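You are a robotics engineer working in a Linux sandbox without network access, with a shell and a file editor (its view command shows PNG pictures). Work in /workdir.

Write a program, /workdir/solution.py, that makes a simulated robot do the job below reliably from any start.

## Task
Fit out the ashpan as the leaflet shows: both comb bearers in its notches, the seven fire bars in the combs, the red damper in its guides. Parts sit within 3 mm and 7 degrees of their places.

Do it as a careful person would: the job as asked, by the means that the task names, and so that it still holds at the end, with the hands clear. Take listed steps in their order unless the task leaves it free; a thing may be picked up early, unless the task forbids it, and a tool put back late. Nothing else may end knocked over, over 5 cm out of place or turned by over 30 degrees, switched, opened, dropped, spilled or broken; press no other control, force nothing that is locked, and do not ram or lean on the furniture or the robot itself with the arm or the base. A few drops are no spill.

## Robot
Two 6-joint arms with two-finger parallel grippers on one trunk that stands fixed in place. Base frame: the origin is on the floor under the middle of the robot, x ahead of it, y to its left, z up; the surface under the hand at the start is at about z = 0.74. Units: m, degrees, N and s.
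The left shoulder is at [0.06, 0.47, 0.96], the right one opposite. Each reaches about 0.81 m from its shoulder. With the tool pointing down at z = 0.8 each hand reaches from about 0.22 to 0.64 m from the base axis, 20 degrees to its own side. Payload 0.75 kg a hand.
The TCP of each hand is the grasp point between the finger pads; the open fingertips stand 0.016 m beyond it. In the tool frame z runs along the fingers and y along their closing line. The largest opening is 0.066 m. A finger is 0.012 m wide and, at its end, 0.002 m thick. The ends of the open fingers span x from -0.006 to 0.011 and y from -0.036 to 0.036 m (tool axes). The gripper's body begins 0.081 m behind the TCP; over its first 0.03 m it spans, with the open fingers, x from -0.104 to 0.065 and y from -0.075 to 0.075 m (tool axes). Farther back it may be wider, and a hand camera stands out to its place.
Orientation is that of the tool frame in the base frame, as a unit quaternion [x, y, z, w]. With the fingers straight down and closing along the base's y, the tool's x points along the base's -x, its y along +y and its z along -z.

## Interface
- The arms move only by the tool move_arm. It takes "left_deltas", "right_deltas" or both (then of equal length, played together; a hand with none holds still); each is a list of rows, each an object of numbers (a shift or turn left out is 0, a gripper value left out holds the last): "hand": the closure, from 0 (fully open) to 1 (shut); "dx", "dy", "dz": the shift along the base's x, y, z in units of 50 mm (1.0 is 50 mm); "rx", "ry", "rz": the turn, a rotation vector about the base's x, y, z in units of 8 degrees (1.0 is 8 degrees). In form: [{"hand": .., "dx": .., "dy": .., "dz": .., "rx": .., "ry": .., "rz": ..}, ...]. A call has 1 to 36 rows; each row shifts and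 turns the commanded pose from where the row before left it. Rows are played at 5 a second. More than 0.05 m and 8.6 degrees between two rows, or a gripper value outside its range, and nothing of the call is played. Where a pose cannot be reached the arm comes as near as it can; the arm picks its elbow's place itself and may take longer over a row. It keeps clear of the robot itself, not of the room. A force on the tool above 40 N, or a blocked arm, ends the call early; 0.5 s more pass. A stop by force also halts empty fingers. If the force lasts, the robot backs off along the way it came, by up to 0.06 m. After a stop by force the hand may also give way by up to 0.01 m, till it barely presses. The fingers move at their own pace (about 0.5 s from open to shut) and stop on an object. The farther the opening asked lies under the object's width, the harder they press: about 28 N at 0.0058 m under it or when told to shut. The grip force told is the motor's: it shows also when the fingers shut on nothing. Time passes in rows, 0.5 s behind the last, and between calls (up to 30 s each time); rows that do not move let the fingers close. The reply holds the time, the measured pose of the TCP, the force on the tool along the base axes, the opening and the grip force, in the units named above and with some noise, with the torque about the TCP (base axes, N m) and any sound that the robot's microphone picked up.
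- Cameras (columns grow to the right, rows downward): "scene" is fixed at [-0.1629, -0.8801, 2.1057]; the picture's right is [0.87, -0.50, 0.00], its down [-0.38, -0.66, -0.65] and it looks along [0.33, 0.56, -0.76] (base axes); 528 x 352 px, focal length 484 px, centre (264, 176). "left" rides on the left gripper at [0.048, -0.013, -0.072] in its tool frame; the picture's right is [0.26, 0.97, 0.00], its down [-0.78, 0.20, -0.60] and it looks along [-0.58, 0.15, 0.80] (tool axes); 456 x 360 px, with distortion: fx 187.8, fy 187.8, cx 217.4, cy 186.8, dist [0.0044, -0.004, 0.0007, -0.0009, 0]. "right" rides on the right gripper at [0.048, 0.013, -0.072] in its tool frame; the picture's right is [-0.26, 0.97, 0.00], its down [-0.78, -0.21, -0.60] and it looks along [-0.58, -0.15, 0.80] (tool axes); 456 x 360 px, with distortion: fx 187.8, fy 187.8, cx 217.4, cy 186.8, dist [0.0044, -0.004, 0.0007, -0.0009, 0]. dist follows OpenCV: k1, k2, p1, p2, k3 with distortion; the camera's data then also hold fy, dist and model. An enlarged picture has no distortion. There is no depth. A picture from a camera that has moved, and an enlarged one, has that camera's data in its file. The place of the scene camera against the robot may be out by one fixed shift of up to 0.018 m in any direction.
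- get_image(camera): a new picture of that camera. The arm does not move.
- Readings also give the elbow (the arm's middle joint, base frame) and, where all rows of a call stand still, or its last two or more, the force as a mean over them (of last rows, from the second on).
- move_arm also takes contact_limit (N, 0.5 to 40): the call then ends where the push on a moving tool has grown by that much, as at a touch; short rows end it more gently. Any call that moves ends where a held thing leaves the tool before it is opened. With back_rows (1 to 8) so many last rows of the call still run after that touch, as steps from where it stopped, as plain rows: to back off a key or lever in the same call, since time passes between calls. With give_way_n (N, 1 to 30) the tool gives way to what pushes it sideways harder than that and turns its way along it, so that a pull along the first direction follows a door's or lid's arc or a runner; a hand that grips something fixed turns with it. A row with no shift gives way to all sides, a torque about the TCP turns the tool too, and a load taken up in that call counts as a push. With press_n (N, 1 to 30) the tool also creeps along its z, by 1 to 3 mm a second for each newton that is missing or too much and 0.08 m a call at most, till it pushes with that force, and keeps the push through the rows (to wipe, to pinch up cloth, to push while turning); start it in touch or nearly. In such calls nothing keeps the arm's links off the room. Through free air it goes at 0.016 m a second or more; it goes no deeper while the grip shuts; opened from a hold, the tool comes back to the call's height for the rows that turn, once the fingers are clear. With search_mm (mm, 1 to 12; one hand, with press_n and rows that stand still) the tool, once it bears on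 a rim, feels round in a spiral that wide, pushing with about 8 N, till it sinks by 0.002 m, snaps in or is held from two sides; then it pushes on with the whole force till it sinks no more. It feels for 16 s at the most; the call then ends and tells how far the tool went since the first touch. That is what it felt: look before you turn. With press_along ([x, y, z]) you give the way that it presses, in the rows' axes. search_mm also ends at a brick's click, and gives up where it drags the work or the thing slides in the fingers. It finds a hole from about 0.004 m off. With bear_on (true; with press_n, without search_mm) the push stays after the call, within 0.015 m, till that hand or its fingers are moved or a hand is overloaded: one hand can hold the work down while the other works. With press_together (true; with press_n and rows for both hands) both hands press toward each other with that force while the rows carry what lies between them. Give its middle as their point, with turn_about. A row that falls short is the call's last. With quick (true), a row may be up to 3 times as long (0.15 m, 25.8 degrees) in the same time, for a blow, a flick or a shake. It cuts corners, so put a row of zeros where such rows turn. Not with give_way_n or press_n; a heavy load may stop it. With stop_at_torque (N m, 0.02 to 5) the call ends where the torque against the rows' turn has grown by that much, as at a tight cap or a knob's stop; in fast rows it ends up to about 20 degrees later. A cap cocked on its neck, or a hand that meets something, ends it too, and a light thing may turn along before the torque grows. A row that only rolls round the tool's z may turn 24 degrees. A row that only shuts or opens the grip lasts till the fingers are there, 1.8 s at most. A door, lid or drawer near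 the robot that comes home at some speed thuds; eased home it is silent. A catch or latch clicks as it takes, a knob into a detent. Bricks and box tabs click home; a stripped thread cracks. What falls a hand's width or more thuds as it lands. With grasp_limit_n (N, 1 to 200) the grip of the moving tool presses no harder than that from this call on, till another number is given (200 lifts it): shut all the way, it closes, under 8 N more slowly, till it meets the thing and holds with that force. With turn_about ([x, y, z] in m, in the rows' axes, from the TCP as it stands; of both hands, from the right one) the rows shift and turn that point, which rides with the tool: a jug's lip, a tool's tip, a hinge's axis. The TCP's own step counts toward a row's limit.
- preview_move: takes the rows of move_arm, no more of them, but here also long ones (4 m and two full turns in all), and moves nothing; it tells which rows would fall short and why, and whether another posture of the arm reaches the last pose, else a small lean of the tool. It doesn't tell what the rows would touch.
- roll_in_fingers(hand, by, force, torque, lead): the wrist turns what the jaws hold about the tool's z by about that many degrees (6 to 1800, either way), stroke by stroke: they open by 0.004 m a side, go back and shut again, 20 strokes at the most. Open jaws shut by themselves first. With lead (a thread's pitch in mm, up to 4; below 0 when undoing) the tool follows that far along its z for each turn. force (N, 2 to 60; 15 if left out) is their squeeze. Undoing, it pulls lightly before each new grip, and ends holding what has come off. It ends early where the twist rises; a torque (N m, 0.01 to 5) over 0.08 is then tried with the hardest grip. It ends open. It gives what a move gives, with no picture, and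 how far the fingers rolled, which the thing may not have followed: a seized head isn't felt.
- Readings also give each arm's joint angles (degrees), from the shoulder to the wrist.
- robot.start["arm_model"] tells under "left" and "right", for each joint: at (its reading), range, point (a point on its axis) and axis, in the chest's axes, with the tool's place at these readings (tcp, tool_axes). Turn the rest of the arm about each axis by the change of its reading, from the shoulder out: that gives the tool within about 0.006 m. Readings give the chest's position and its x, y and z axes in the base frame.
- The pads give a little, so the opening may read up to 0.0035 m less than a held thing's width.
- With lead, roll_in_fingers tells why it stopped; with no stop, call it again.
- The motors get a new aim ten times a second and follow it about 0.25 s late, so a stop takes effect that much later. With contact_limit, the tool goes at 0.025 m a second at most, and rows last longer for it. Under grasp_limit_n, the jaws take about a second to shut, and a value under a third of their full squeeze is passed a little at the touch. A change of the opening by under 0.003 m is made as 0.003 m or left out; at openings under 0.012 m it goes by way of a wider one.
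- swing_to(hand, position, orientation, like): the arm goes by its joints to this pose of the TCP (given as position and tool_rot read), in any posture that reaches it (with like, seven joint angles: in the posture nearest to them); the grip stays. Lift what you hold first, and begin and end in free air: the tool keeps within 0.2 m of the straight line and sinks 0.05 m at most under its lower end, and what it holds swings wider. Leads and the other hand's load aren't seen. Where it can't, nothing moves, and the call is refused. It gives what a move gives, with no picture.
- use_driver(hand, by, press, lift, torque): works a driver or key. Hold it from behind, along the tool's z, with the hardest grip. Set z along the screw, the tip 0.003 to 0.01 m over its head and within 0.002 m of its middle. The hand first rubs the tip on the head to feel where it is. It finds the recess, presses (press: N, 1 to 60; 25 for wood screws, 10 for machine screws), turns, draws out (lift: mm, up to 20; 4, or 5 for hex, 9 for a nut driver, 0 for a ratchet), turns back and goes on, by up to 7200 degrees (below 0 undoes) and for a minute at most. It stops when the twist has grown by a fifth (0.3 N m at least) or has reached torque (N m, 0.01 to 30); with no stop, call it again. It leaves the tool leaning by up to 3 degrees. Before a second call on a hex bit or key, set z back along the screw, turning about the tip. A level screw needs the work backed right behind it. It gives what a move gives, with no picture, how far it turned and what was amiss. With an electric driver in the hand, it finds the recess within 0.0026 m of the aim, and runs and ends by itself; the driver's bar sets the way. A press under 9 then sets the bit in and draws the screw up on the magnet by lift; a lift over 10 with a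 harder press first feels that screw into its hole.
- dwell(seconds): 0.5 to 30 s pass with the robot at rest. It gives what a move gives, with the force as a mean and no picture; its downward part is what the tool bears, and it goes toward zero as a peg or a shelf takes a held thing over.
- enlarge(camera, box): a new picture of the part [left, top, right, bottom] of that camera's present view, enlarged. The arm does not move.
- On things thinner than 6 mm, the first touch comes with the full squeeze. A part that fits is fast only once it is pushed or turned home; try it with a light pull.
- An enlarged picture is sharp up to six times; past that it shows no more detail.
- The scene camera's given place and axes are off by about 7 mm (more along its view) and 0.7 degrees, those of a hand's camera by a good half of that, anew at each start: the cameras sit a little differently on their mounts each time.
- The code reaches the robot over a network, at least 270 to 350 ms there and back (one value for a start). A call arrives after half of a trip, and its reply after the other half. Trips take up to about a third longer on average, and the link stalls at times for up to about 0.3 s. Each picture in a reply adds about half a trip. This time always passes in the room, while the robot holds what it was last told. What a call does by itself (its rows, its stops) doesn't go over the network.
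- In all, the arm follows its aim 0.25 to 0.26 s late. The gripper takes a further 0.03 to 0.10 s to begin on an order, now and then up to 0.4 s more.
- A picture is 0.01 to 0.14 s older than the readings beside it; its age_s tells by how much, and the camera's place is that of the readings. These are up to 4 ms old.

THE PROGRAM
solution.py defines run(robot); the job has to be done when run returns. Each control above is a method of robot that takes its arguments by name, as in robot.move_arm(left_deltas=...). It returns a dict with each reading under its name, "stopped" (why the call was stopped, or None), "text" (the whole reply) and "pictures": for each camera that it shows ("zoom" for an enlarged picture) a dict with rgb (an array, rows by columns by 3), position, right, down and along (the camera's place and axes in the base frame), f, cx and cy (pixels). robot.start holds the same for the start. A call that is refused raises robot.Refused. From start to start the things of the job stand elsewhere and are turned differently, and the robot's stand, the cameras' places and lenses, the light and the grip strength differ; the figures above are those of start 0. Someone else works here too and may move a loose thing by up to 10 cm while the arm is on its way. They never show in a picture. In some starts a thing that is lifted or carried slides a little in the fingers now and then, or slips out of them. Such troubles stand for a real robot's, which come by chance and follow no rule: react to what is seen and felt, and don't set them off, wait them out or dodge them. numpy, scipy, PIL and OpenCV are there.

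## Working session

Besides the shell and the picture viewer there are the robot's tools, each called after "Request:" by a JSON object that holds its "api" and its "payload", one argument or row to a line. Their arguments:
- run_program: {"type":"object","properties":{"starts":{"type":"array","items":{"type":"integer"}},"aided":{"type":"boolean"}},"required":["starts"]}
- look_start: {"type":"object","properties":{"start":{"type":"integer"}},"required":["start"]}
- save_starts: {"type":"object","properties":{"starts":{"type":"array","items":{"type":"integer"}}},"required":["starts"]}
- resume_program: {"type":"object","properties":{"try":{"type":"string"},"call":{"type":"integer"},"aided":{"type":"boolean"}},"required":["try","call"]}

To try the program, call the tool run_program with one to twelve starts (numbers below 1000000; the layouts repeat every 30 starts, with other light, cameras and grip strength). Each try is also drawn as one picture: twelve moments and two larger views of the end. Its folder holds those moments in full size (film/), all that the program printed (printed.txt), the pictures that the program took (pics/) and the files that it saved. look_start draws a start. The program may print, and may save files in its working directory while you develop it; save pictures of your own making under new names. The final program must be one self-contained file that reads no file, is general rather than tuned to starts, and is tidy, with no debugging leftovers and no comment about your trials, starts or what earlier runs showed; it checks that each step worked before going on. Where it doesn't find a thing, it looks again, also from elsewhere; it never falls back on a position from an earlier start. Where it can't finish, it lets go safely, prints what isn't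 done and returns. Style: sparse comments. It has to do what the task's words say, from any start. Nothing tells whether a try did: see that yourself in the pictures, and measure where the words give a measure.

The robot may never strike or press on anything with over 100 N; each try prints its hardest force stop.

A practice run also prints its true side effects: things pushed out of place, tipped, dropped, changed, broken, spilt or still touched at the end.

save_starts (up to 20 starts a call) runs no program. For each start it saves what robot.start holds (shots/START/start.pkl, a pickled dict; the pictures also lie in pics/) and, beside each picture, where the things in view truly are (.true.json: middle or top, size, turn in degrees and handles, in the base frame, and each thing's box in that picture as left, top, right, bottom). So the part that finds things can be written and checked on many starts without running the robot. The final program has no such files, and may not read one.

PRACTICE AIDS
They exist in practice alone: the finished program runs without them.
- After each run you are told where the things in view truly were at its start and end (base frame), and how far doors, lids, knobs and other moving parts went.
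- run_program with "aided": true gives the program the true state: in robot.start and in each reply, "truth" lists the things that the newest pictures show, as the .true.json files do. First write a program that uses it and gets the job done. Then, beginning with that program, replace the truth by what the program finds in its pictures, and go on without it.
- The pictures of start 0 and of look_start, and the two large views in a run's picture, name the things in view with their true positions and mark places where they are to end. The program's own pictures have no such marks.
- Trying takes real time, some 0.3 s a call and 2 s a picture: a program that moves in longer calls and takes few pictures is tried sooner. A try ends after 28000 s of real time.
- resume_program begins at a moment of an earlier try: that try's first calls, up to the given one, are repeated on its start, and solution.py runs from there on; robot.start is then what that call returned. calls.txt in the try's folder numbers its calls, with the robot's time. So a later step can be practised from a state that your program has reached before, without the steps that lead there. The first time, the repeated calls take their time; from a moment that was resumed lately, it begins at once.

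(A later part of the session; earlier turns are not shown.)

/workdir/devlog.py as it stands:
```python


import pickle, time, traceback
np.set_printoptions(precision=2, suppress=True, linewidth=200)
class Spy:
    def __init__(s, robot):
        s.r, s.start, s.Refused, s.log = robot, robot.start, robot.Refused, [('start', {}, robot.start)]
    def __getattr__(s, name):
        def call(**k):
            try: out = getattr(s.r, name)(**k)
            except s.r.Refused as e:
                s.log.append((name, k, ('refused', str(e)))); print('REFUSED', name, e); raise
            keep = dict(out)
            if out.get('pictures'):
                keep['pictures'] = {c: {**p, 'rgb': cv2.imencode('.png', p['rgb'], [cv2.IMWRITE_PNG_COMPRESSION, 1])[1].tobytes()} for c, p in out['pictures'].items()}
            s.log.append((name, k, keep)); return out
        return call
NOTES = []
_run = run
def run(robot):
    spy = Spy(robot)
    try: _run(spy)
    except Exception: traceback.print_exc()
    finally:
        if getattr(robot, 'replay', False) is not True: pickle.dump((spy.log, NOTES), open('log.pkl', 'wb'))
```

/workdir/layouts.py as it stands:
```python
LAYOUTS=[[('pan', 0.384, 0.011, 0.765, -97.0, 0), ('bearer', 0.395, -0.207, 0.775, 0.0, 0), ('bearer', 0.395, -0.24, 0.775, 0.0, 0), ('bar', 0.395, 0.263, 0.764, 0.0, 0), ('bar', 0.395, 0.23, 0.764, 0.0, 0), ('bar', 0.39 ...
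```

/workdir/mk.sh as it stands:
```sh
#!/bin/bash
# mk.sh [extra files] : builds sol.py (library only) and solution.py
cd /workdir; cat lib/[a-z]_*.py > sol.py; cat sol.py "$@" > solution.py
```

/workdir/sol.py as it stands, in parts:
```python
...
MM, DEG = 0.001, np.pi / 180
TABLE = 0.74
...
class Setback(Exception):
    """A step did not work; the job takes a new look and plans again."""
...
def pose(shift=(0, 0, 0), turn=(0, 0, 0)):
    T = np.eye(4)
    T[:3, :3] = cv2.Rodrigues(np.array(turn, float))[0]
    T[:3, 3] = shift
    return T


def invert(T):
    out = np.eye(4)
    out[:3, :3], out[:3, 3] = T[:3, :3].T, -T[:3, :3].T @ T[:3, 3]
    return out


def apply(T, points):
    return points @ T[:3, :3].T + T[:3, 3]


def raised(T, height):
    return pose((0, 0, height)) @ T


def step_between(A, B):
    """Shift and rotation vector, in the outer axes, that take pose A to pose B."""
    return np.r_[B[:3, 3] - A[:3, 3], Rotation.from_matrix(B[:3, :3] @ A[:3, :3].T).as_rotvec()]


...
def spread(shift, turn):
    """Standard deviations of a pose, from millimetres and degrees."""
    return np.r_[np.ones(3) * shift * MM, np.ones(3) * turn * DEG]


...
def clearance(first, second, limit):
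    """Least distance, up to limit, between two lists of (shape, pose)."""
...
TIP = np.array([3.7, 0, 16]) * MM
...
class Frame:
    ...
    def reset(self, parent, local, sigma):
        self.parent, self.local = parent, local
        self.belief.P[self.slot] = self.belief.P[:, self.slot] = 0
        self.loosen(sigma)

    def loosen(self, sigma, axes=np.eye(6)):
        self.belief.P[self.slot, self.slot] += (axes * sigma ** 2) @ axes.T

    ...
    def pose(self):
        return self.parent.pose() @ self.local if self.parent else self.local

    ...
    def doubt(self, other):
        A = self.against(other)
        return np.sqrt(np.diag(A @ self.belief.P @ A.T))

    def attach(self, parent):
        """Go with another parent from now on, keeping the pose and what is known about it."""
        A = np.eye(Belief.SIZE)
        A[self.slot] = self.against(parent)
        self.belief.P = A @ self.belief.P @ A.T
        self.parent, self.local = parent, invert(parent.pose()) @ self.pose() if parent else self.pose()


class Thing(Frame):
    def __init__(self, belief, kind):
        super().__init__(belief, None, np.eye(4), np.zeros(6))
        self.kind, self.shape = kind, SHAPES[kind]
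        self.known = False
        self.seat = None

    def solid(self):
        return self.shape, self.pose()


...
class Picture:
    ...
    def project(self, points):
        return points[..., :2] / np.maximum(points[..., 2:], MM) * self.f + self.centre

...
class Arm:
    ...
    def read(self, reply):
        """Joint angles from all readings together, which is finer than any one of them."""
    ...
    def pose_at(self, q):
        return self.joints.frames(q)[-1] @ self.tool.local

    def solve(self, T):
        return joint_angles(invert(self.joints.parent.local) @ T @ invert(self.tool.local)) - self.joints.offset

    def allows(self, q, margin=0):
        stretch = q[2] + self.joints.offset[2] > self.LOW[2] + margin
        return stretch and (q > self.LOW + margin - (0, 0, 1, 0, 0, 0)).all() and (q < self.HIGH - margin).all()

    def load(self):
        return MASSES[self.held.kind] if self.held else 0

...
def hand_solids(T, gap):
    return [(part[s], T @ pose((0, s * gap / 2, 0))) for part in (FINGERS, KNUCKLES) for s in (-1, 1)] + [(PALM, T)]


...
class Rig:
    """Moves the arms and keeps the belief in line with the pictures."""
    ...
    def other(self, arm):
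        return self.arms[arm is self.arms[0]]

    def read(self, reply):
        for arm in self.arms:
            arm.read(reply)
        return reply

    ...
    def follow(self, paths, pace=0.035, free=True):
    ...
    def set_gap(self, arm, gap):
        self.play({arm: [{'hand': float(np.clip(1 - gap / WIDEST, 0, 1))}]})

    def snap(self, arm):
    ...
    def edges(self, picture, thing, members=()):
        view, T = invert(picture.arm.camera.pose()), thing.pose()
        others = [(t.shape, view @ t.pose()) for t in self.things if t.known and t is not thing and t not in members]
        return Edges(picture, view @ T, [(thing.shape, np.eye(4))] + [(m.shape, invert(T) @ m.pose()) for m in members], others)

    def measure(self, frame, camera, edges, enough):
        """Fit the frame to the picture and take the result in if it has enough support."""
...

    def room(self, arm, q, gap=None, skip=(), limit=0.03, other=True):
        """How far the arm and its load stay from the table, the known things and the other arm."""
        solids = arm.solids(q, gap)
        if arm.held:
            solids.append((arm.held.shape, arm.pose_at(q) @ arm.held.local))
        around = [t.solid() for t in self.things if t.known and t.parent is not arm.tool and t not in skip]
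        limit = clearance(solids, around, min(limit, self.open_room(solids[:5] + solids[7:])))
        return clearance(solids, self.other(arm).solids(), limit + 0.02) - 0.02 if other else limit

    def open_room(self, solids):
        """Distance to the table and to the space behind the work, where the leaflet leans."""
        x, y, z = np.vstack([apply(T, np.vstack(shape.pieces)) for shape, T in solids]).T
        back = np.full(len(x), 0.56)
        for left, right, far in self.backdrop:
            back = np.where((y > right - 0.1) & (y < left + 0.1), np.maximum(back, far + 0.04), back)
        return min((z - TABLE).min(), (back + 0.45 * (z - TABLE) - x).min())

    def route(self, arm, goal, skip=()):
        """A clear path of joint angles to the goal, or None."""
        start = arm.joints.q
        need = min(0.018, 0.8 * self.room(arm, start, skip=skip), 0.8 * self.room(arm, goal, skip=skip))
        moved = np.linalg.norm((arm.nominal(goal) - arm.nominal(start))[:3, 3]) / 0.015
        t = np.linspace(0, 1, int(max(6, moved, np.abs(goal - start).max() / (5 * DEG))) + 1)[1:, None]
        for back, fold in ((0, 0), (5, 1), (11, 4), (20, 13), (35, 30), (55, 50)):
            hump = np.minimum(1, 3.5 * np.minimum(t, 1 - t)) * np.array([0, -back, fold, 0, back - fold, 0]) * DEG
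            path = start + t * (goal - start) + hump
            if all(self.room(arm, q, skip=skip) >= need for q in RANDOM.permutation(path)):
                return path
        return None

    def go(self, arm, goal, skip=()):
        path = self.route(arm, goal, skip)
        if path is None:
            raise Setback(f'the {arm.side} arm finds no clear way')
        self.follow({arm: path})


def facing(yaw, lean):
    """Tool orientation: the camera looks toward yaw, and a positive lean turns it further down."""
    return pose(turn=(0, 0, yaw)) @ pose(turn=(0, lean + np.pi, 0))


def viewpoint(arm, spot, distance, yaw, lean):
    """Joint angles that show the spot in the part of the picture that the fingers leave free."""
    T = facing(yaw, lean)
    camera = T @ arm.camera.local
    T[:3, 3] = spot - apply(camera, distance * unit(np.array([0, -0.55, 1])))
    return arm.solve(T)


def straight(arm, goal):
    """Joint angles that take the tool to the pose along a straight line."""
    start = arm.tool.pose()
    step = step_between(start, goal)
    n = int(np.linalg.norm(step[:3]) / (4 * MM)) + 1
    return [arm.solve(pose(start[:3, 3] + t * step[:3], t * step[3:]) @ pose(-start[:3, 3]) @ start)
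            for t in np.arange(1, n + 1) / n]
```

View /workdir/v/a.png

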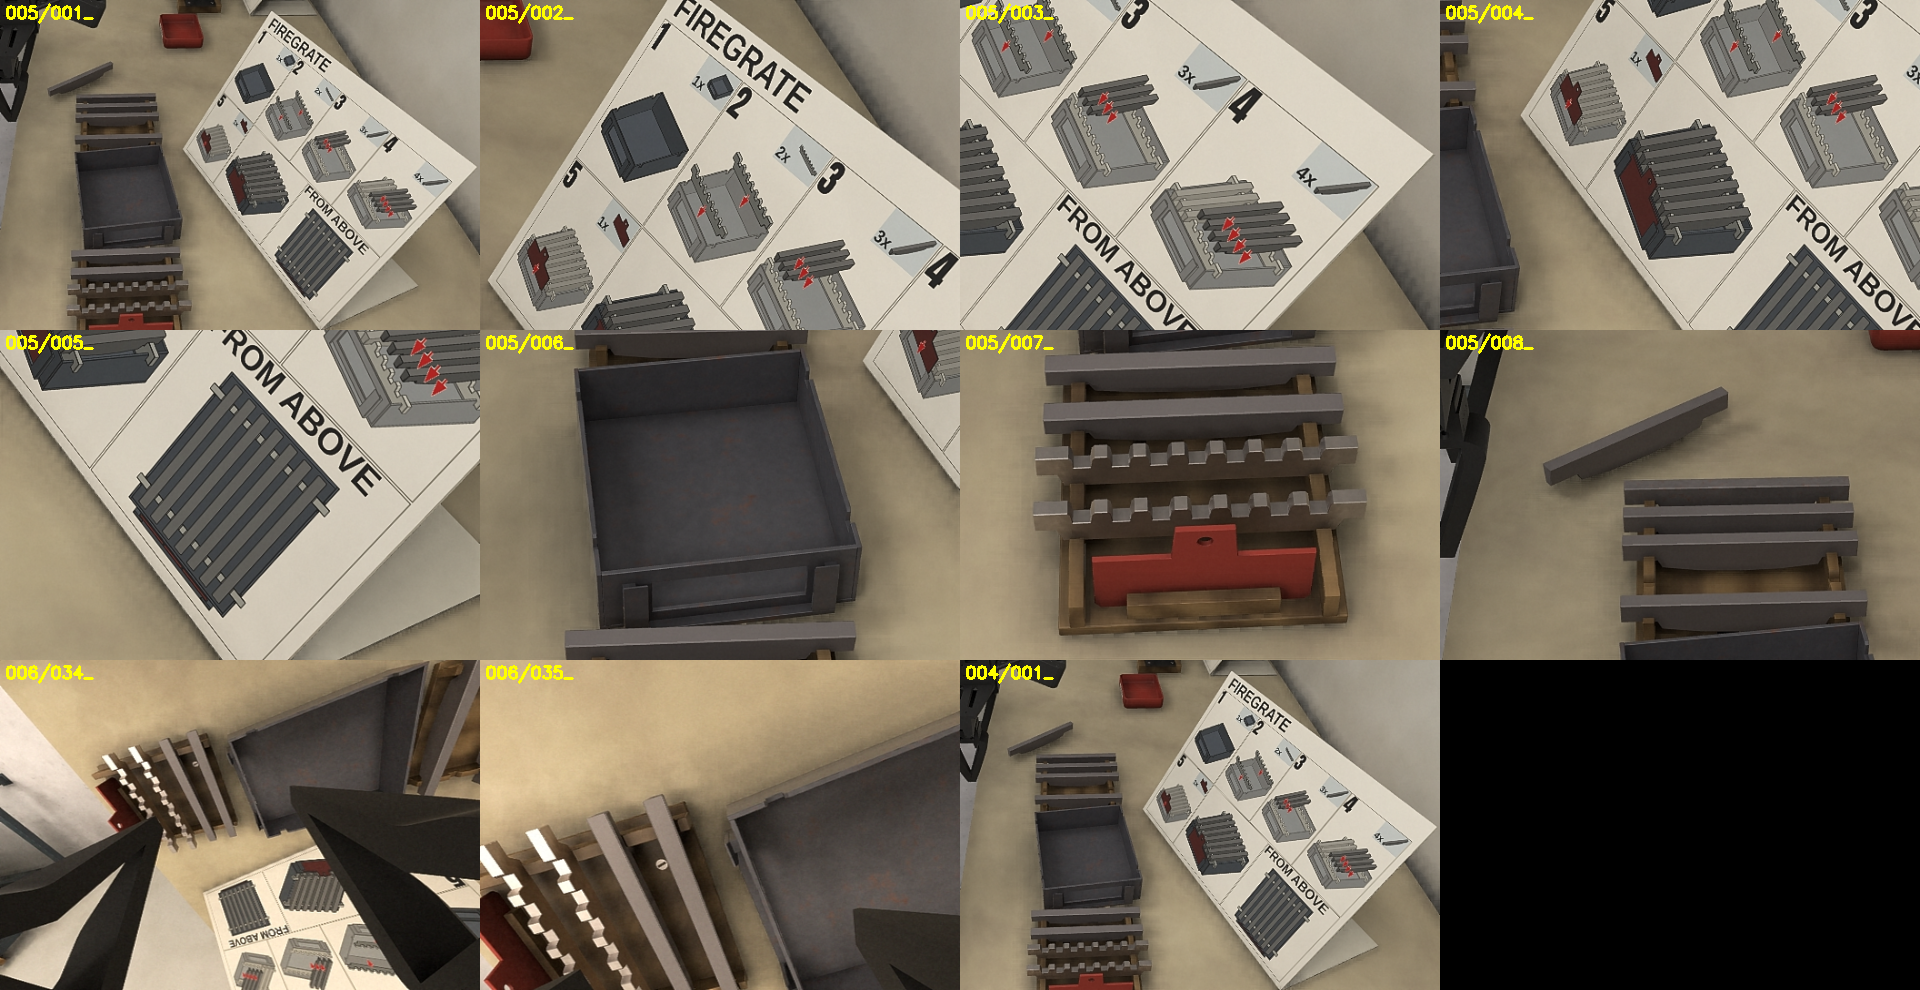

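```bash
cd /workdir && python - <<'EOF'
s=open('lib/e_route.py').read()
a=s.index("    def room("); b=s.index("    def route(")
s=s[:a]+'''    def room(self, arm, q, gap=None, skip=(), limit=0.03, other=True):
        """How far the arm and its load stay from the table, the known things and, by half, the other arm."""
        solids = arm.solids(q, gap)
        if arm.held:
            solids.append((arm.held.shape, arm.pose_at(q) @ arm.held.local))
        around = [t.solid() for t in self.things if t.known and t is not arm.held and t not in skip]
        limit = clearance(solids, around, min(limit, self.open_room(solids[:5] + solids[7:])))
        return clearance(solids, self.other(arm).solids(), 2 * limit) / 2 if other and limit > 0 else limit

    def open_room(self, solids):
        """Distance to the table, to the robot's own stand and to the space behind the work, where the leaflet leans."""
        x, y, z = np.vstack([apply(T, np.vstack(shape.pieces)) for shape, T in solids]).T
        back = np.full(len(x), 0.56)
        for left, right, far in self.backdrop:
            back = np.where((y > right - 0.1) & (y < left + 0.1), np.maximum(back, far + 0.04), back)
        stand = np.maximum.reduce([x - 0.185, z - 0.865, 0.8 - z])
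        return min((z - TABLE).min() + 2 * MM, (back + 0.45 * (z - TABLE) - x).min(), stand.min())

'''+s[b:]
s=s.replace("need = min(0.018, 0.8 * self.room(arm, start, skip=skip), 0.8 * self.room(arm, goal, skip=skip))",
"need = min(0.018, *(0.9 * self.room(arm, q, skip=skip) - 1.5 * MM for q in (start, goal)))")
open('lib/e_route.py','w').write(s)
s=open('lib/d_rig.py').read()
s=s.replace("invert(picture.arm.camera.pose()), thing.pose()","invert(picture.arm.camera.pose()), thing.pose()")
open('lib/d_rig.py','w').write(s)
EOF
cat > lib/g_plan.py <<'EOF'


# ---------------------------------------------------------------- grips and seats

# For each face of a part: its roll about the long axis, where the fingertips go (y, z), the width, the offsets from the middle.
FACES = {'bar': [(0, (0, -9), 12, (0, 12, -12, 24, -24)), (82, (3.3, -14.2), 27, (0, 14, -14, 24, -24)),
                 (-82, (-3.3, -14.2), 27, (0, 14, -14, 24, -24)), (180, (0, -12), 9, (0, 14, -14))],
         'bearer': [(0, (0, -16), 8, (0, 10.5, -10.5, 21, -21)), (90, (3, -12.5), 25, (10.5, -10.5, 31.5, -31.5)),
                    (-90, (-3, -12.5), 25, (10.5, -10.5, 31.5, -31.5)), (180, (0, -10), 8, (0, 21, -21))],
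         'damper': [(0, (0, -12), 3, (0, 8, -8)), (90, (1, -46), 44, (32, -32)), (-90, (-1, -46), 44, (32, -32))]}
HOVER = 0.06


class Grip:
    def __init__(self, face, offset, lean, yaw):
        roll, tip, width, _ = face
        self.roll, self.width = roll * DEG, width * MM
        self.face = pose(np.r_[0, tip] * MM, (self.roll, 0, 0))
        corner = 4.9 * MM * np.sin(abs(lean) * DEG) * (0.4 if roll == 0 else 1)
        self.local = self.face @ pose(turn=(0, 0, yaw)) @ pose((-offset * MM, 0, corner)) @ facing(0, lean * DEG) @ pose(-TIP)
        self.cost = (offset / 20) ** 2 + ((lean - 20) / 35) ** 2 + max(0, abs(lean) - 30) / 12

    def tool(self, part_pose, height=0):
        """Tool pose on a part, or that far out from the gripped face."""
        return part_pose @ pose(self.face[:3, 2] * height) @ self.local


GRIPS = {kind: [Grip(face, offset, lean, yaw) for face in faces for offset in face[3] for yaw in (0, np.pi)
                for lean in (-40, -28, -15, 0, 15, 28, 40)] for kind, faces in FACES.items()}


class Seat:
    """A part's place in the pan, and the stops (aside, up) on the way in."""
    STOPS = {'bearer': [(0, 13)], 'bar': [(0, 12)], 'damper': [(-3, 43), (0.8, 43), (0, 30)]}

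    def __init__(self, kind, name, place, yaw):
        self.kind, self.name, self.part = kind, name, None
        self.locals = [pose(np.array(place) * MM, (0, 0, yaw + flip)) for flip in (0, np.pi)]
        self.stops = [pose((0, aside * MM, up * MM)) for aside, up in self.STOPS[kind]]
        self.hover = pose((0, 0, 0.08 if kind == 'damper' else 0.05))


def leaflet_order():
    return ([Seat('bearer', f'comb bearer {i + 1}', (0, y, 54.5), 0) for i, y in enumerate((-65, 65))]
            + [Seat('bar', f'fire bar {i + 1}', (21 * (i - 3), 0, 60.5), np.pi / 2) for i in range(7)]
            + [Seat('damper', 'damper', (0, -93.3, 71.8), 0)])


def strain(arm, *poses):
    """Cost of holding the tool at these poses; infinite where the arm can't."""
    worst = 0
    for T in poses:
        q = arm.solve(T)
        if not arm.allows(q, 2 * DEG):
            return np.inf
        worst = max(worst, 2 * np.exp(-np.minimum(q - arm.LOW, arm.HIGH - q) / (8 * DEG)).sum() + (q[3] / 1.2) ** 2)
    return worst


class Planner:
    """Chooses arms and grips that take a part to a seat, through a hand-over if need be."""

    def __init__(self, rig, pan):
        self.rig, self.pan = rig, pan

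    def picks(self, part):
        T = part.pose()
        up = max(GRIPS[part.kind], key=lambda grip: (T @ grip.face)[2, 2]).roll
        costs = {(arm, grip): strain(arm, grip.tool(T), grip.tool(T, HOVER))
                 for arm in self.rig.arms for grip in GRIPS[part.kind] if grip.roll == up}
        return {key: cost + key[1].cost for key, cost in costs.items() if cost < np.inf}

    def put(self, arm, held, seat):
        """Cost and end pose in the pan, for a part that the arm holds with its tool at `held`."""
        pan = self.pan.pose()
        return min(((strain(arm, pan @ local @ held, pan @ seat.hover @ local @ held), local) for local in seat.locals),
                   key=lambda option: option[0])

    def puts(self, seat):
        costs = {(arm, grip): self.put(arm, grip.local, seat)[0]
                 for arm in self.rig.arms for grip in GRIPS[seat.kind] if grip.roll == 0}
        return {key: cost for key, cost in costs.items() if cost < np.inf}

    def choose(self, parts, seats):
        """The part for the first seat, such that all seats are filled with the least trouble."""
        picks, puts = [self.picks(part) for part in parts], [self.puts(seat) for seat in seats]
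        cost = np.array([[min([10] + [pick[key] + put[key] for key in pick if key in put]) + 10 * part.failures * (not k)
                          for part, pick in zip(parts, picks)] for k, put in enumerate(puts)])
        cost[0] -= 100
        return parts[linear_sum_assignment(cost)[1][0]]

    def opening(self, arm, grip, part):
        """The widest opening with which the fingers get down beside the part, or None."""
        for extra, need in ((12, 3), (7, 1.5), (5, 0.5)):
            gap = grip.width + extra * MM
            if all(self.rig.room(arm, arm.solve(grip.tool(part.pose(), height)), gap, [part], 5 * MM, False) > need * MM
                   for height in (0, 0.015, HOVER)):
                return gap
        return None

    def fits(self, arm, grip, seat):
        T = self.pan.pose() @ self.put(arm, grip.local, seat)[1] @ grip.local
        return self.rig.open_room(hand_solids(T, grip.width)) > 5 * MM

    def plan(self, part, seat):
        """Returns the arm, grip and opening for the pick, and the hand-over or None."""
        picks, puts = self.picks(part), self.puts(seat)
        for arm, grip in sorted(set(picks) & set(puts), key=lambda key: picks[key] + puts[key]):
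            gap = self.fits(arm, grip, seat) and self.opening(arm, grip, part)
            if gap and picks[arm, grip] + puts[arm, grip] < 10:
                return arm, grip, gap, None
        pairs = [(picks[arm, first] + puts[taker, second] + second.cost, arm, first, second)
                 for arm, first in picks for taker, second in puts if taker is not arm]
        gaps = {}
        for _, arm, first, second in sorted(pairs, key=lambda pair: pair[0]):
            if gaps.get((arm, first), True) and hands_apart(first, second) and self.fits(self.rig.other(arm), second, seat):
                gap = gaps[arm, first] = self.opening(arm, first, part)
                meeting = self.meeting(arm, first, second) if gap else None
                if meeting is not None:
                    return arm, first, gap, (meeting, second)
        raise Setback(f'no grip takes a {part.kind} to its seat')

    def meeting(self, giver, first, second):
        """A pose of the part in the air at which both arms can have their grips on it."""
        taker, options = self.rig.other(giver), []
        for x, yaw in itertools.product((0.34, 0.4), np.arange(12) * 30 * DEG):
            T = pose((x, 0, TABLE + 0.19), (0, 0, yaw)) @ pose(turn=(-(first.roll + second.roll) / 2, 0, 0))
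            options.append((strain(giver, first.tool(T), first.tool(T, HOVER))
                            + strain(taker, second.tool(T), second.tool(T, HOVER)), T))
        for cost, T in sorted(options, key=lambda option: option[0]):
            if cost < np.inf:
                one, two = (arm.solids(arm.solve(grip.tool(T)), grip.width) for arm, grip in ((giver, first), (taker, second)))
                if clearance(one[4:], two[4:], 0.03) > 0.025 and self.rig.open_room(one[:5] + two[:5]) > 0.02:
                    return T
        return None


def hands_apart(first, second):
    if np.linalg.norm((first.local - second.local)[:3, 3]) < 0.03:
        return False
    return all(clearance(hand_solids(first.tool(np.eye(4), a), first.width + 0.012),
                         hand_solids(second.tool(np.eye(4), b), second.width + 0.012), 0.02) > 0.015
               for a, b in ((0, 0), (0, 0.03), (0.03, 0)))
EOF
cat > lib/j_job.py <<'EOF'


# ---------------------------------------------------------------- the job

HOME = np.array([10, -5, 105, 0, 75, 0]) * DEG
ENOUGH = {'pan': 0.5, 'rack': 0.4, 'bar': 0.55, 'bearer': 0.45, 'damper': 0.45}


class Job:
    def __init__(self, robot):
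        self.rig = rig = Rig(robot)
        rig.things = [Thing(rig.belief, kind) for kind in ['pan'] + 2 * ['rack'] + 2 * ['bearer'] + 7 * ['bar'] + ['damper']]
        self.pan, self.racks, self.parts = rig.things[0], rig.things[1:3], rig.things[3:]
        self.seats = leaflet_order()
        self.planner = Planner(rig, self.pan)

    def look(self, arm):
        rig = self.rig
        picture = rig.snap(arm)
        for thing in rig.things:
            thing.support = None
            if thing.known:
                edges = rig.edges(picture, thing)
                if edges.count >= 25:
                    thing.support = rig.measure(thing, arm.camera, edges, ENOUGH[thing.kind])
        return picture

    def park(self, arm):
        if np.abs(arm.joints.q - HOME * arm.mirror).max() > 5 * DEG:
            self.rig.go(arm, HOME * arm.mirror)

    def reach(self, arm, goal, free=True, pace=0.012):
        """Go straight to the pose; returns the tool's miss in the base axes."""
        self.rig.follow({arm: straight(arm, goal)}, pace, free)
        return step_between(goal, arm.tool.pose())[:3]

    def take(self, arm, part, grip, gap):
        rig = self.rig
        rig.set_gap(arm, max(gap, 0.03))
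        rig.go(arm, arm.solve(grip.tool(part.pose(), HOVER)))
        part.loosen(spread((1.5, 1.5, 0.3), (0.5, 0.3, 1)))
        self.look(arm)
        if gap < 0.03:
            rig.set_gap(arm, gap)
        for height in (0.02, 0):
            for _ in range(3):
                goal = grip.tool(part.pose(), height)
                miss = self.reach(arm, goal, free=height > 0)
                if abs(miss @ goal[:3, 1]) < 1.2 * MM and np.linalg.norm(miss) < (4 if height else 2) * MM:
                    break
        rig.set_gap(arm, 0)
        held = invert(arm.tool.pose()) @ part.pose()
        off = step_between(invert(grip.local), held)
        part.reset(arm.tool, pose(off[:3] * (1, 0, 1)) @ invert(grip.local), spread((1, 0.4, 1), (2, 2, 0.7)))
        arm.held, arm.grip = part, grip

    def let_go(self, arm, parent):
        part, grip = arm.held, arm.grip
        part.attach(parent)
        arm.held = None
        self.rig.set_gap(arm, max(arm.gap + 6 * MM, 12.5 * MM))
        self.reach(arm, pose((part.pose() @ grip.face)[:3, 2] * HOVER) @ arm.tool.pose(), pace=0.02)

    def check_load(self, arm):
        arm.held.loosen(spread((2, 0.1, 2), (0.5, 2, 0.2)))
        self.look(arm)

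    def put(self, arm, seat):
        rig, part = self.rig, arm.held
        local = self.planner.put(arm, invert(part.local), seat)[1]

        def goal(stop):
            return self.pan.pose() @ stop @ local @ invert(part.local)

        rig.go(arm, arm.solve(goal(seat.hover)))
        self.pan.loosen(spread((1, 1, 0), (0, 0, 0.5)))
        self.check_load(arm)
        for k, stop in enumerate(seat.stops):
            for _ in range(3):
                miss = self.reach(arm, goal(stop), free=k == 0)
                if k == 0:
                    self.look(arm)
                miss = step_between(goal(stop), arm.tool.pose())[:3] @ part.pose()[:3, :3]
                if (np.abs(miss) < np.array([2, 1.1, 2.2]) * MM).all():
                    break
        self.reach(arm, goal(pose((0, 0, 1.5 * MM))), free=False)
        self.let_go(arm, self.pan)
        part.loosen(spread(2, (3, 1.5, 1.5)))
        rig.set_gap(arm, 0.04)
        self.look(arm)
        seat.part = part

    def fit(self, seat):
        rig = self.rig
        spare = [p for p in self.parts if p.kind == seat.kind and p.known and all(s.part is not p for s in self.seats)]
        part = self.planner.choose(spare, [s for s in self.seats if s.kind == seat.kind and not s.part])
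        arm, grip, gap, relay = self.planner.plan(part, seat)
        self.park(rig.other(arm))
        self.take(arm, part, grip, gap)
        self.reach(arm, raised(arm.tool.pose(), HOVER), pace=0.02)
        self.check_load(arm)
        if relay:
            (meeting, grip), giver, arm = relay, arm, rig.other(arm)
            rig.go(giver, giver.solve(meeting @ invert(part.local)))
            self.check_load(giver)
            self.take(arm, part, grip, grip.width + 0.012)
            self.let_go(giver, arm.tool)
            self.check_load(arm)
            self.park(giver)
        self.put(arm, seat)
EOF
python - <<'EOF'
s=open('/workdir/lib/b_belief.py').read()
s=s.replace("        self.known = False\n        self.seat = None\n","        self.known, self.support, self.failures = False, None, 0\n")
open('/workdir/lib/b_belief.py','w').write(s)
EOF
cat > dev_truth.py <<'EOF'

def true_poses(layout):
    out=[]
    for k,x,y,z,yaw,tilt in LAYOUTS[layout]:
        h={'pan':-25,'bar':14,'bearer':12.5,'damper':34}[k]
        T=pose((x,y,z),(0,0,yaw*DEG))
        if tilt>60: T=T@pose(turn=(82*DEG*{18:1,25:1}[layout],0,0))
        out.append((k,T@pose((0,.0035*(k=='pan'),h*MM))))
    d=[l for l in LAYOUTS[layout] if l[0]=='damper'][0]
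    out+=[('rack',pose((d[1],d[2]+.066+dy,TABLE))) for dy in (0,.404)]
    return out
def seed(job,layout):
    todo=list(job.rig.things)
    for k,T in true_poses(layout):
        t=[t for t in todo if t.kind==k][0]; todo.remove(t)
        t.reset(None,T,spread((1.5,1.5,.3),(.2,.2,1)) if k in('pan','rack') else spread((1.5,1.5,.5),(3,2,1))); t.known=True
    job.rig.backdrop=[]
    for t in job.rig.things:
        P=apply(t.pose(),t.shape.cloud); job.rig.backdrop.append((P[:,1].max(),P[:,1].min(),P[:,0].max()))
EOF
cat > t_plan.py <<'EOF'
from sol import *
from layouts import LAYOUTS
exec(open('dev_truth.py').read())
import pickle,time,sys
np.set_printoptions(precision=2,suppress=True,linewidth=200)
def gname(g):
    T=invert(g.face)@g.local@pose(TIP); z=T[:3,2]; s=np.sign(-T[0,0])
    return 'r%.0f o%.0f l%.0f'%(g.roll/DEG,-T[0,3]*s/MM,np.degrees(np.arcsin(-z[0]*s)))
for L in (eval(sys.argv[1])):
    class R: start=pickle.load(open(f'shots/{L}/start.pkl','rb'))
    job=Job(R); seed(job,L); t0=time.time(); out=[]
    for a in job.rig.arms: a.joints.q=HOME*a.mirror
    for seat in job.seats:
        spare=[p for p in job.parts if p.kind==seat.kind and all(s.part is not p for s in job.seats)]
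        part=job.planner.choose(spare,[s for s in job.seats if s.kind==seat.kind and not s.part])
        try:
            arm,grip,gap,relay=job.planner.plan(part,seat)
            out.append('%s %s g%.0f'%(arm.side[0],gname(grip),(gap-grip.width)/MM)+(' => '+gname(relay[1]) if relay else ''))
        except Setback as e: out.append('FAIL '+str(part.pose()[:2,3]))
        seat.part=part; part.reset(job.pan,seat.locals[0],np.zeros(6))
    print(L,'%.0fs'%(time.time()-t0),' | '.join(out).replace('r0 ','').replace(' g12',''),flush=True)
EOF
./mk.sh; (python t_plan.py "range(0,30,2)" > /tmp/p0.txt & python t_plan.py "range(1,30,2)" > /tmp/p1.txt; wait; cat /tmp/p0.txt /tmp/p1.txt | sort -n)
```

```text
0 2s r o-0 l15 | r o-10 l28 g7 | l o0 l15 | l o0 l15 | l o-0 l15 | l o-0 l15 | l o-0 l15 | r o-0 l15 | r o-0 l15 | r o-0 l15
1 2s r o-0 l15 | r o-10 l28 g7 | l o-0 l15 | l o-0 l15 | l o-0 l15 | l o-0 l15 | FAIL [0.21 0.37] | r o-0 l15 | r o-0 l15 | r o-0 l15
2 2s r o0 l15 | r o-21 l40 g7 => o-10 l40 | l o0 l15 | l o0 l15 | l o-0 l28 | l o0 l28 | l o-24 l28 | r o0 l15 | r o0 l15 | r o-0 l15
3 2s r o-21 l40 g7 => o-10 l40 | r o0 l15 | l o-0 l28 g7 | l o-0 l15 | l o0 l15 | l o-0 l15 | l o-0 l15 | r o0 l28 g7 | r o0 l15 | FAIL [ 0.45 -0.22]
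4 2s r o-0 l15 | r o-21 l15 g7 | l o0 l15 | l o0 l28 | l o12 l28 | l o0 l28 | l o-12 l28 | r o-0 l15 | r o-0 l28 | r o-0 l15
5 2s r o-0 l15 | r o10 l-28 g5 | l o-0 l15 | l o-0 l15 | l o-0 l15 | l o-0 l15 | l o-0 l15 | r o-0 l15 | r o-0 l15 | r o-0 l15
6 2s r o-0 l28 | r o-10 l28 g7 | l o-0 l15 | l o-0 l15 | l o0 l15 | l o-0 l15 | l o-0 l15 | r o0 l15 | r o0 l15 | r o-0 l28
7 2s r o-10 l28 g7 | r o-0 l15 | l o-0 l28 | l o0 l15 | l o-0 l15 | l o0 l15 | l o-0 l15 | r o-0 l15 | r o-0 l15 | r o-0 l28
8 2s FAIL [ 0.52 -0.25] | r o-10 l28 g7 | r o-24 l28 => o-24 l40 | l o-0 l28 | l o0 l28 | l o0 l28 | l o-0 l28 | l o-0 l28 | l o0 l28 | FAIL [ 0.45 -0.22]
9 2s r o-11 l15 g5 | r o-10 l28 g7 | l o-0 l15 | l o-0 l15 | l o-0 l15 | l o-0 l15 | l o-0 l15 | r o0 l15 | r o0 l15 | r o-0 l28
10 3s r o21 l-15 g5 | r o-10 l40 => o-21 l40 | l o-0 l15 | l o-0 l15 g7 | r o-0 l15 | r o-0 l15 | l o-0 l15 | l o-0 l15 | l o-0 l15 | r o-0 l15
11 2s r o-10 l28 g7 | FAIL [ 0.53 -0.25] | l o0 l15 | l o-0 l15 | l o-0 l15 | l o-0 l15 | l o-0 l28 | r o0 l28 | r o0 l28 | r o-0 l15
12 2s r o-10 l28 g7 | r o-0 l15 | l o-0 l15 | l o0 l15 | l o-0 l15 | l o-0 l15 | l o0 l15 | r o-0 l15 | r o-0 l15 | r o-0 l15
13 2s r o-0 l28 | r o-10 l28 g7 | r o-0 l15 | r o-0 l15 | l o0 l28 | l o-0 l28 | l o12 l28 | l o-0 l28 | l o-0 l28 | r o-0 l28
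14 2s r o-21 l28 => o21 l-40 | r o0 l15 g7 | r o-0 l15 | r o-0 l15 | l o-0 l28 | l o-0 l28 | l o-0 l15 | l o0 l15 | l o-0 l15 | FAIL [ 0.4  -0.27]
15 3s r o0 l-28 | r o-10 l28 g7 | l o-0 l-0 | l o-0 l-0 | r o24 l-40 => o-24 l28 | l o-0 l15 | l o-0 l15 | l o-0 l15 | l o0 l28 g7 | r o0 l-28
16 2s r o-0 l15 | r o-21 l28 | l o-0 l15 | l o-0 l15 | l o-0 l15 | l o-0 l15 | l o-0 l15 | r o0 l15 | r o-0 l15 | r o-0 l15
17 2s r o-21 l15 g7 | FAIL [ 0.47 -0.11] | l o0 l15 | l o0 l15 | l o-0 l15 | l o-0 l28 | l o-12 l28 | r o0 l15 | r o0 l15 | r o-0 l15
18 2s r o-10 l28 g7 | r o-10 l40 => o-21 l40 | l o0 l28 | l o-12 l28 | l o-12 l40 | FAIL [0.38 0.31] | FAIL [0.45 0.2 ] | FAIL [ 0.45 -0.14] | FAIL [ 0.45 -0.17] | r o-0 l28
19 2s r o-10 l28 g7 | r o21 l-40 | l o-0 l15 | l o-0 l15 | l o-0 l15 | l o-0 l15 | l o0 l15 | l o0 l28 | r o0 l28 | r o-0 l28
20 3s r o0 l15 | r o-21 l40 g7 => o-10 l40 | l o-0 l-0 | l o0 l15 | l o-0 l15 | l o-0 l15 | l o0 l15 | r o0 l15 | r o0 l15 | r o-0 l15
21 2s r o-0 l15 g5 | r o-10 l28 | l o0 l15 | l o-0 l15 | l o-0 l15 | l o0 l15 | l o-0 l15 | r o0 l28 | r o0 l15 | r o-0 l28
22 2s r o-0 l15 | r o-10 l28 g7 | l o-0 l15 | l o-0 l15 g7 | l o-0 l15 | l o-0 l15 | l o0 l15 | r o-0 l15 | r o-0 l15 | r o-0 l15
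23 2s r o-0 l15 | r o-10 l28 g7 | l o-0 l15 | l o-0 l15 | l o-0 l15 | l o0 l15 | l o-0 l28 | r o-0 l15 | r o-0 l15 | r o-0 l15
24 5s r o21 l-40 => o-21 l28 | FAIL [ 0.36 -0.2 ] | l o-0 l15 | l o-0 l15 | l o0 l15 | l o0 l15 | l o-0 l15 | r o0 l28 g7 | l o-0 l15 | FAIL [ 0.34 -0.17]
25 3s r o-10 l28 g7 | r o-0 l15 | r o-0 l15 | FAIL [ 0.37 -0.13] | l o0 l15 | l o-0 l15 | l o-0 l15 | l o-0 l15 | l o0 l15 | r o-8 l28
26 2s r o-0 l15 | r o-10 l28 g7 | l o-0 l15 | l o-0 l15 | l o0 l15 | l o-0 l15 | l o-0 l28 | r o-0 l15 | r o-0 l15 | r o-0 l15
27 2s r o-10 l28 g7 | r o-0 l15 | r o-0 l15 | r o-0 l15 | r o24 l-40 | l o-0 l40 | l o-12 l28 | l o-0 l28 | l o-0 l28 | r o-8 l28
28 2s r o-21 l15 g7 | r o-11 l15 | l o-0 l15 | l o0 l15 | l o0 l15 | l o-12 l15 g5 | l o-0 l28 | r o0 l15 g7 | r o-0 l15 | r o-0 l15
29 3s r o0 l15 | r o-21 l40 g7 => o-10 l40 | l o-0 l15 | l o0 l15 | l o-0 l15 | l o-0 l15 | l o0 l15 | r o0 l28 | r o0 l15 | r o-0 l15
```

```bash
cd /workdir && cat > dev_hooks.py <<'EOF'

def draw(pic,rig,scale=1.3):
    im=cv2.resize((pic.rgb*np.where(pic.free,1,.75)[:,:,None]).astype(np.uint8),None,fx=scale,fy=scale,interpolation=cv2.INTER_CUBIC)
    for t in rig.things:
        if t.known:
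            e=rig.edges(pic,t); col=(0,255,0) if (t.support or 0)>=ENOUGH[t.kind] else (255,0,255)
            for u in pic.project(apply(invert(pic.arm.camera.pose())@t.pose(),e.points))*scale: im[int(u[1]),int(u[0])]=col
    return im
STATE={'n':0,'job':None}
def name_of(t): return t.kind[:3]+str(STATE['job'].rig.things.index(t))
def hook(cls,name,after):
    f=getattr(cls,name)
    def g(self,*a,**k):
        out=f(self,*a,**k); after(self,out,*a,**k); return out
    setattr(cls,name,g)
def after_look(job,pic,arm,*a,**k):
    STATE['job']=job; n=len(job.rig.robot.log)-1
    NOTES.append(('look',n,cv2.imencode('.jpg',draw(pic,job.rig)[:,:,::-1],[1,92])[1].tobytes(),[(t.kind,t.pose(),t.known,t.support) for t in job.rig.things]))
    s=' '.join('%s:%.2f'%(name_of(t),t.support) for t in job.rig.things if t.support is not None)
    print('  #%d look'%n,arm.side[0],s)
    if arm.held: print('      held off',step_between(invert(arm.grip.local),arm.held.local)/spread(1,1),'doubt',arm.held.doubt(arm.tool)/spread(1,1))
hook(Job,'look',after_look)
def after_reach(job,miss,arm,goal,*a,**k):
    r=job.rig.robot.log[-1][2]; print('  #%d reach'%(len(job.rig.robot.log)-1),arm.side[0],'z %.1f'%((goal[2,3]-TABLE)/MM),'miss',miss/MM,'F',np.array(r[arm.side+'_contact_force']),'gap %.1f'%(arm.gap/MM))
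hook(Job,'reach',after_reach)
def after_gap(rig,out,arm,gap):
    r=rig.robot.log[-1][2]; print('  #%d gap'%(len(rig.robot.log)-1),arm.side[0],'%.1f -> %.1f'%(gap/MM,arm.gap/MM),r[arm.side+'_grasp_force'],'t',r['time'])
hook(Rig,'set_gap',after_gap)
def gname(g):
    T=invert(g.face)@g.local@pose(TIP); z=T[:3,2]; s=np.sign(-T[0,0])
    return 'r%.0f o%.0f l%.0f'%(g.roll/DEG,-T[0,3]*s/MM,np.degrees(np.arcsin(-z[0]*s)))
hook(Planner,'plan',lambda p,o,part,seat: print('PLAN',seat.name,name_of(part),o[0].side,gname(o[1]),o[2],o[3] and gname(o[3][1])))
def after_put(job,out,arm,seat):
    p=seat.part
    if p: print('  SEATED',seat.name,min((step_between(l,invert(job.pan.pose())@p.pose())/spread(1,1) for l in seat.locals),key=lambda v:abs(v[5])),'doubt',p.doubt(job.pan)/spread(1,1))
hook(Job,'put',after_put)
def which_layout(start):
    c=[t['centre'] for t in start['truth'] if t['name']=='ashpan'][0]
    return int(np.argmin([np.linalg.norm(np.array([l[1:4] for l in L if l[0]=='pan'][0])-c) for L in LAYOUTS]))
EOF
cat > x_first.py <<'EOF'

def run(robot):
    job=Job(robot); STATE['job']=job; rig=job.rig
    seed(job,which_layout(robot.start))
    L,R=rig.arms
    job.park(L)
    c=job.pan.pose()[:3,3]+(0,0,.03)
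    for arm in (R,L):
        for d,yaw,lean in ((.27,-5,-16),(.24,80,10),(.2,-60,0)):
            q=viewpoint(arm,c,d,yaw*DEG*arm.sign,lean*DEG)
            if arm.allows(q): rig.go(arm,q); job.look(arm)
        job.park(arm)
    for seat in job.seats:
        job.fit(seat)
    for arm in (L,R): job.park(arm)
EOF
./mk.sh layouts.py dev_truth.py dev_hooks.py x_first.py devlog.py
```

```text
(no output)
```

Request:
{"api": "run_program", "payload": {
  "starts": [0,12],
  "aided": true
}}

```text
start 0: the program ran to its end; ended at 361 s after 209 calls; force stops 0; side effects: none; picture: runs/015_start0/film.png
truly, at the start (base frame, m): ashpan middle [0.384, 0.011, 0.765], turned -97.0 degrees; comb bearer middle [0.395, -0.207, 0.775], turned 0.0 degrees; comb bearer middle [0.395, -0.24, 0.775], turned 0.0 degrees; fire bar middle [0.395, 0.263, 0.764], turned 0.0 degrees; fire bar middle [0.395, 0.23, 0.764], turned 0.0 degrees; fire bar middle [0.395, 0.197, 0.764], turned 0.0 degrees; fire bar middle [0.31, 0.365, 0.754], turned 143.0 degrees; fire bar middle [0.395, 0.131, 0.764], turned 0.0 degrees; fire bar middle [0.395, -0.141, 0.764], turned 0.0 degrees; fire bar middle [0.395, -0.174, 0.764], turned 0.0 degrees; damper slide middle [0.395, -0.273, 0.782], turned 0.0 degrees
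truly, at the end (base frame, m): ashpan middle [0.384, 0.011, 0.765], turned -97.0 degrees; comb bearer middle [0.323, 0.019, 0.782], turned -97.0 degrees; comb bearer middle [0.452, 0.004, 0.782], turned -97.0 degrees; fire bar middle [0.389, 0.033, 0.788], turned 173.0 degrees; fire bar middle [0.385, -0.01, 0.788], turned 173.0 degrees; fire bar middle [0.392, 0.054, 0.788], turned 173.0 degrees; fire bar middle [0.387, 0.012, 0.788], turned -7.0 degrees; fire bar middle [0.394, 0.074, 0.788], turned -7.0 degrees; fire bar middle [0.383, -0.03, 0.788], turned -7.0 degrees; fire bar middle [0.38, -0.052, 0.788], turned 173.0 degrees; damper slide middle [0.295, 0.021, 0.778], turned -97.0 degrees; scrap tray middle [0.575, 0.57, 0.754], turned -90.0 degrees
7.48 -0.76] doubt [3.   0.22 1.12 2.06 1.4  0.3 ]
  #182 reach r z 79.2 miss [ 0.29 -0.73 -0.52] F [ 0.5  0.  -1.2] gap 11.3
  #183 look r pan0:0.90 rac1:0.74 bea4:0.70 bar5:0.92 bar6:0.76 bar7:0.58 bar8:0.92 bar9:0.78 bar10:0.84 bar11:0.84
      held off [-0.86 -0.1   0.74 -0.37 -5.58 -0.56] doubt [3.   0.2  0.96 2.06 1.18 0.26]
  #184 reach r z 68.6 miss [-0.18  0.47  1.54] F [-2.4 -2.8 -0.6] gap 11.3
  #185 gap r 17.3 -> 17.3 0.1 t 319.9
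  #186 reach r z 131.1 miss [ 0.51 -0.32  2.91] F [ 0.  -0.9 -2.7] gap 17.3
  #187 gap r 40.0 -> 40.3 0.1 t 322.9
  #188 look r pan0:0.82 rac1:0.64 rac2:0.63 bea3:0.70 bea4:0.46 bar5:0.92 bar6:0.74 bar7:0.89 bar8:0.73 bar9:0.91 bar10:0.74 bar11:0.92
  SEATED fire bar 7 [ 0.25  0.24  3.84 -0.72 -0.68 -0.15] doubt [1.18 0.2  0.4  2.67 1.45 0.22]
PLAN damper dam12 right r0 o-0 l15 0.015 None
  #189 gap r 30.0 -> 30.2 0.0 t 324.8
  #191 look r pan0:0.75 rac1:0.54 dam12:0.81
  #192 gap r 15.0 -> 15.3 0.1 t 332.6
  #193 reach r z 98.7 miss [-0.16 -0.34 -0.25] F [ 0.9 -0.1  1.6] gap 15.3
  #194 reach r z 78.7 miss [-0.52 -0.4   0.14] F [ 1.  -0.1  1.3] gap 15.3
  #195 gap r 0.0 -> 2.4 27.8 t 337.4
  #196 reach r z 138.3 miss [-0.09 -0.23 -0.62] F [-0.2 -1.  -2.8] gap 2.4
  #197 look r pan0:0.99 rac1:0.61 dam12:0.79
      held off [ 1.33 -0.27  0.48 -0.08 -0.23  0.3 ] doubt [1.03 0.27 1.56 0.23 1.11 0.23]
  #199 look r pan0:0.63 rac1:0.54 rac2:0.55 bea3:0.53 bea4:0.55 bar5:0.93 bar6:0.81 bar7:0.94 bar8:0.92 bar9:0.64 bar10:0.84 bar11:0.61 dam12:0.84
      held off [ 1.76 -0.61  3.05  0.07 -0.47  0.36] doubt [1.08 0.26 1.68 0.21 1.09 0.19]
  #200 reach r z 120.8 miss [ 0.15 -0.37 -0.64] F [ 0.5  1.  -0.5] gap 2.4
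  #201 look r pan0:0.66 rac1:0.56 bea3:0.58 bea4:0.50 bar5:0.92 bar6:0.73 bar7:0.91 bar8:0.90 bar9:0.65 bar10:0.86 bar11:0.62 dam12:0.82
      held off [ 2.04 -0.85  4.58 -0.16 -0.68  0.25] doubt [0.31 0.2  1.25 0.16 0.6  0.15]
  #202 reach r z 122.1 miss [-0.64 -0.15 -1.55] F [ 1.2  3.1 -1.8] gap 2.4
  #203 reach r z 109.1 miss [0.26 0.02 1.31] F [ 0.1  1.5 -0.6] gap 2.4
  #204 reach r z 80.6 miss [0.27 0.33 1.52] F [0.6 1.6 0.7] gap 2.4
  #205 gap r 12.5 -> 12.4 0.0 t 352.9
  #206 reach r z 142.0 miss [0.5  0.15 0.63] F [ 0.3 -0.8 -2.2] gap 12.4
  #207 gap r 40.0 -> 40.4 0.0 t 356.1
  #208 look r pan0:0.66 rac1:0.91 rac2:0.56 bea3:0.66 bea4:0.53 bar5:0.97 bar6:0.75 bar7:0.96 bar8:0.95 bar9:0.71 bar10:0.56 bar11:0.55 dam12:0.69
  SEATED damper [-0.6   4.07  2.6   2.64  0.21  1.63] doubt [1.26 0.38 2.28 0.49 1.48 0.25]

start 12: the program ran to its end; ended at 359 s after 205 calls; force stops 0; side effects: none; picture: runs/015_start12/film.png
truly, at the start (base frame, m): ashpan middle [0.358, -0.007, 0.765], turned -80.0 degrees; comb bearer middle [0.395, -0.207, 0.775], turned 0.0 degrees; comb bearer middle [0.395, -0.24, 0.775], turned 0.0 degrees; fire bar middle [0.445, 0.338, 0.754], turned 113.0 degrees; fire bar middle [0.395, 0.23, 0.764], turned 0.0 degrees; fire bar middle [0.395, 0.197, 0.764], turned 0.0 degrees; fire bar middle [0.395, 0.164, 0.764], turned 0.0 degrees; fire bar middle [0.395, 0.131, 0.764], turned 0.0 degrees; fire bar middle [0.395, -0.141, 0.764], turned 0.0 degrees; fire bar middle [0.395, -0.174, 0.764], turned 0.0 degrees; damper slide middle [0.395, -0.273, 0.782], turned 0.0 degrees; firegrate leaflet middle [0.702, -0.022, 0.873], turned -107.0 degrees
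truly, at the end (base frame, m): ashpan middle [0.358, -0.007, 0.765], turned -80.0 degrees; comb bearer middle [0.298, -0.017, 0.782], turned -80.0 degrees; comb bearer middle [0.426, 0.004, 0.782], turned -80.0 degrees; fire bar middle [0.358, 0.015, 0.788], turned 10.0 degrees; fire bar middle [0.351, 0.056, 0.788], turned -170.0 degrees; fire bar middle [0.363, -0.006, 0.788], turned -170.0 degrees; fire bar middle [0.354, 0.035, 0.788], turned -170.0 degrees; fire bar middle [0.366, -0.027, 0.788], turned 10.0 degrees; fire bar middle [0.372, -0.069, 0.788], turned -171.0 degrees; fire bar middle [0.368, -0.048, 0.788], turned -171.0 degrees; damper slide middle [0.27, -0.022, 0.778], turned -81.0 degrees; scrap tray middle [0.575, 0.57, 0.754], turned -90.0 degrees
03 -2.28 -9.13 -0.76] doubt [2.99 0.27 1.09 0.44 1.28 0.32]
  #178 reach r z 81.5 miss [-0.84 -0.25 -1.15] F [ 0.1  0.6 -0.5] gap 11.1
  #179 look r pan0:0.85 rac1:0.45 rac2:0.66 bea4:0.72 bar5:0.40 bar6:0.87 bar7:0.88 bar8:0.91 bar9:0.82 bar10:0.96 bar11:0.76
      held off [-0.58 -0.56  2.78 -2.35 -7.46 -0.6 ] doubt [2.98 0.21 0.8  0.24 0.96 0.24]
  #180 reach r z 69.9 miss [-1.2  -0.85 -1.08] F [-1.8 -3.6 -1.1] gap 11.1
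  #181 gap r 17.1 -> 17.1 0.1 t 316.6
  #182 reach r z 129.5 miss [-0.59 -0.38  1.45] F [ 0.8 -0.6 -2. ] gap 17.1
  #183 gap r 40.0 -> 40.0 0.1 t 320.0
  #184 look r pan0:0.79 rac1:0.71 rac2:0.68 bea3:0.64 bea4:0.54 bar5:0.67 bar6:0.89 bar7:0.87 bar8:0.89 bar9:0.89 bar10:0.92 bar11:0.72
  SEATED fire bar 7 [ 0.24 -0.06  1.37 -0.15 -1.67 -0.38] doubt [1.16 0.2  0.34 2.32 1.4  0.27]
PLAN damper dam12 right r0 o-0 l15 0.015 None
  #185 gap r 30.0 -> 30.1 0.0 t 321.9
  #187 look r pan0:0.96 rac1:0.56 dam12:0.77
  #188 gap r 15.0 -> 15.1 0.0 t 330.3
  #189 reach r z 98.5 miss [ 1.33 -0.24  0.94] F [ 0.2 -0.1  1.1] gap 15.1
  #190 reach r z 78.5 miss [ 0.95 -0.45  0.2 ] F [1.2 0.1 0.3] gap 15.1
  #191 gap r 0.0 -> 2.2 31.9 t 335.4
  #192 reach r z 138.5 miss [-1.08  0.65 -0.39] F [ 1.  -0.6 -2.2] gap 2.2
  #193 look r pan0:0.99 rac1:0.54 dam12:0.86
      held off [ 2.35 -0.21  0.41 -0.81 -1.26 -0.84] doubt [1.01 0.29 1.41 0.22 1.   0.22]
  #195 look r pan0:0.70 rac1:0.50 bea3:0.53 bea4:0.54 bar5:0.92 bar6:0.78 bar7:0.92 bar8:0.93 bar9:0.97 bar10:0.61 bar11:0.79 dam12:0.90
      held off [ 2.9  -0.55  2.24 -0.33 -1.7  -0.32] doubt [1.12 0.27 1.56 0.21 1.09 0.19]
  #196 reach r z 119.1 miss [-1.02 -1.03 -0.17] F [-0.4 -0.4  0.1] gap 2.2
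  #197 look r pan0:0.76 rac1:0.49 bea3:0.57 bea4:0.31 bar5:0.90 bar6:0.53 bar7:0.93 bar8:0.93 bar9:0.78 bar10:0.70 bar11:0.75 dam12:0.85
      held off [ 3.75 -0.69  3.01 -0.26 -2.71 -0.29] doubt [0.96 0.25 1.38 0.18 0.87 0.16]
  #198 reach r z 119.3 miss [-0.76 -0.23 -0.87] F [ 0.   2.8 -1.6] gap 2.2
  #199 reach r z 106.3 miss [0.05 0.41 0.83] F [0.8 0.3 0.8] gap 2.2
  #200 reach r z 77.8 miss [-0.4   0.43  1.67] F [0.3 1.4 0.3] gap 2.2
  #201 gap r 12.5 -> 12.3 0.0 t 351.0
  #202 reach r z 137.9 miss [-0.44 -0.31  0.49] F [ 0.2 -0.3 -2.3] gap 12.3
  #203 gap r 40.0 -> 40.3 0.2 t 354.1
  #204 look r pan0:0.74 rac1:0.62 bea3:0.53 bea4:0.53 bar5:0.96 bar6:0.78 bar7:0.98 bar8:0.96 bar9:0.97 bar10:0.58 bar11:0.62 dam12:0.84
  SEATED damper [-0.05  0.43  3.17  1.74  0.21  0.17] doubt [1.53 0.36 2.26 0.4  1.6  0.26]
```

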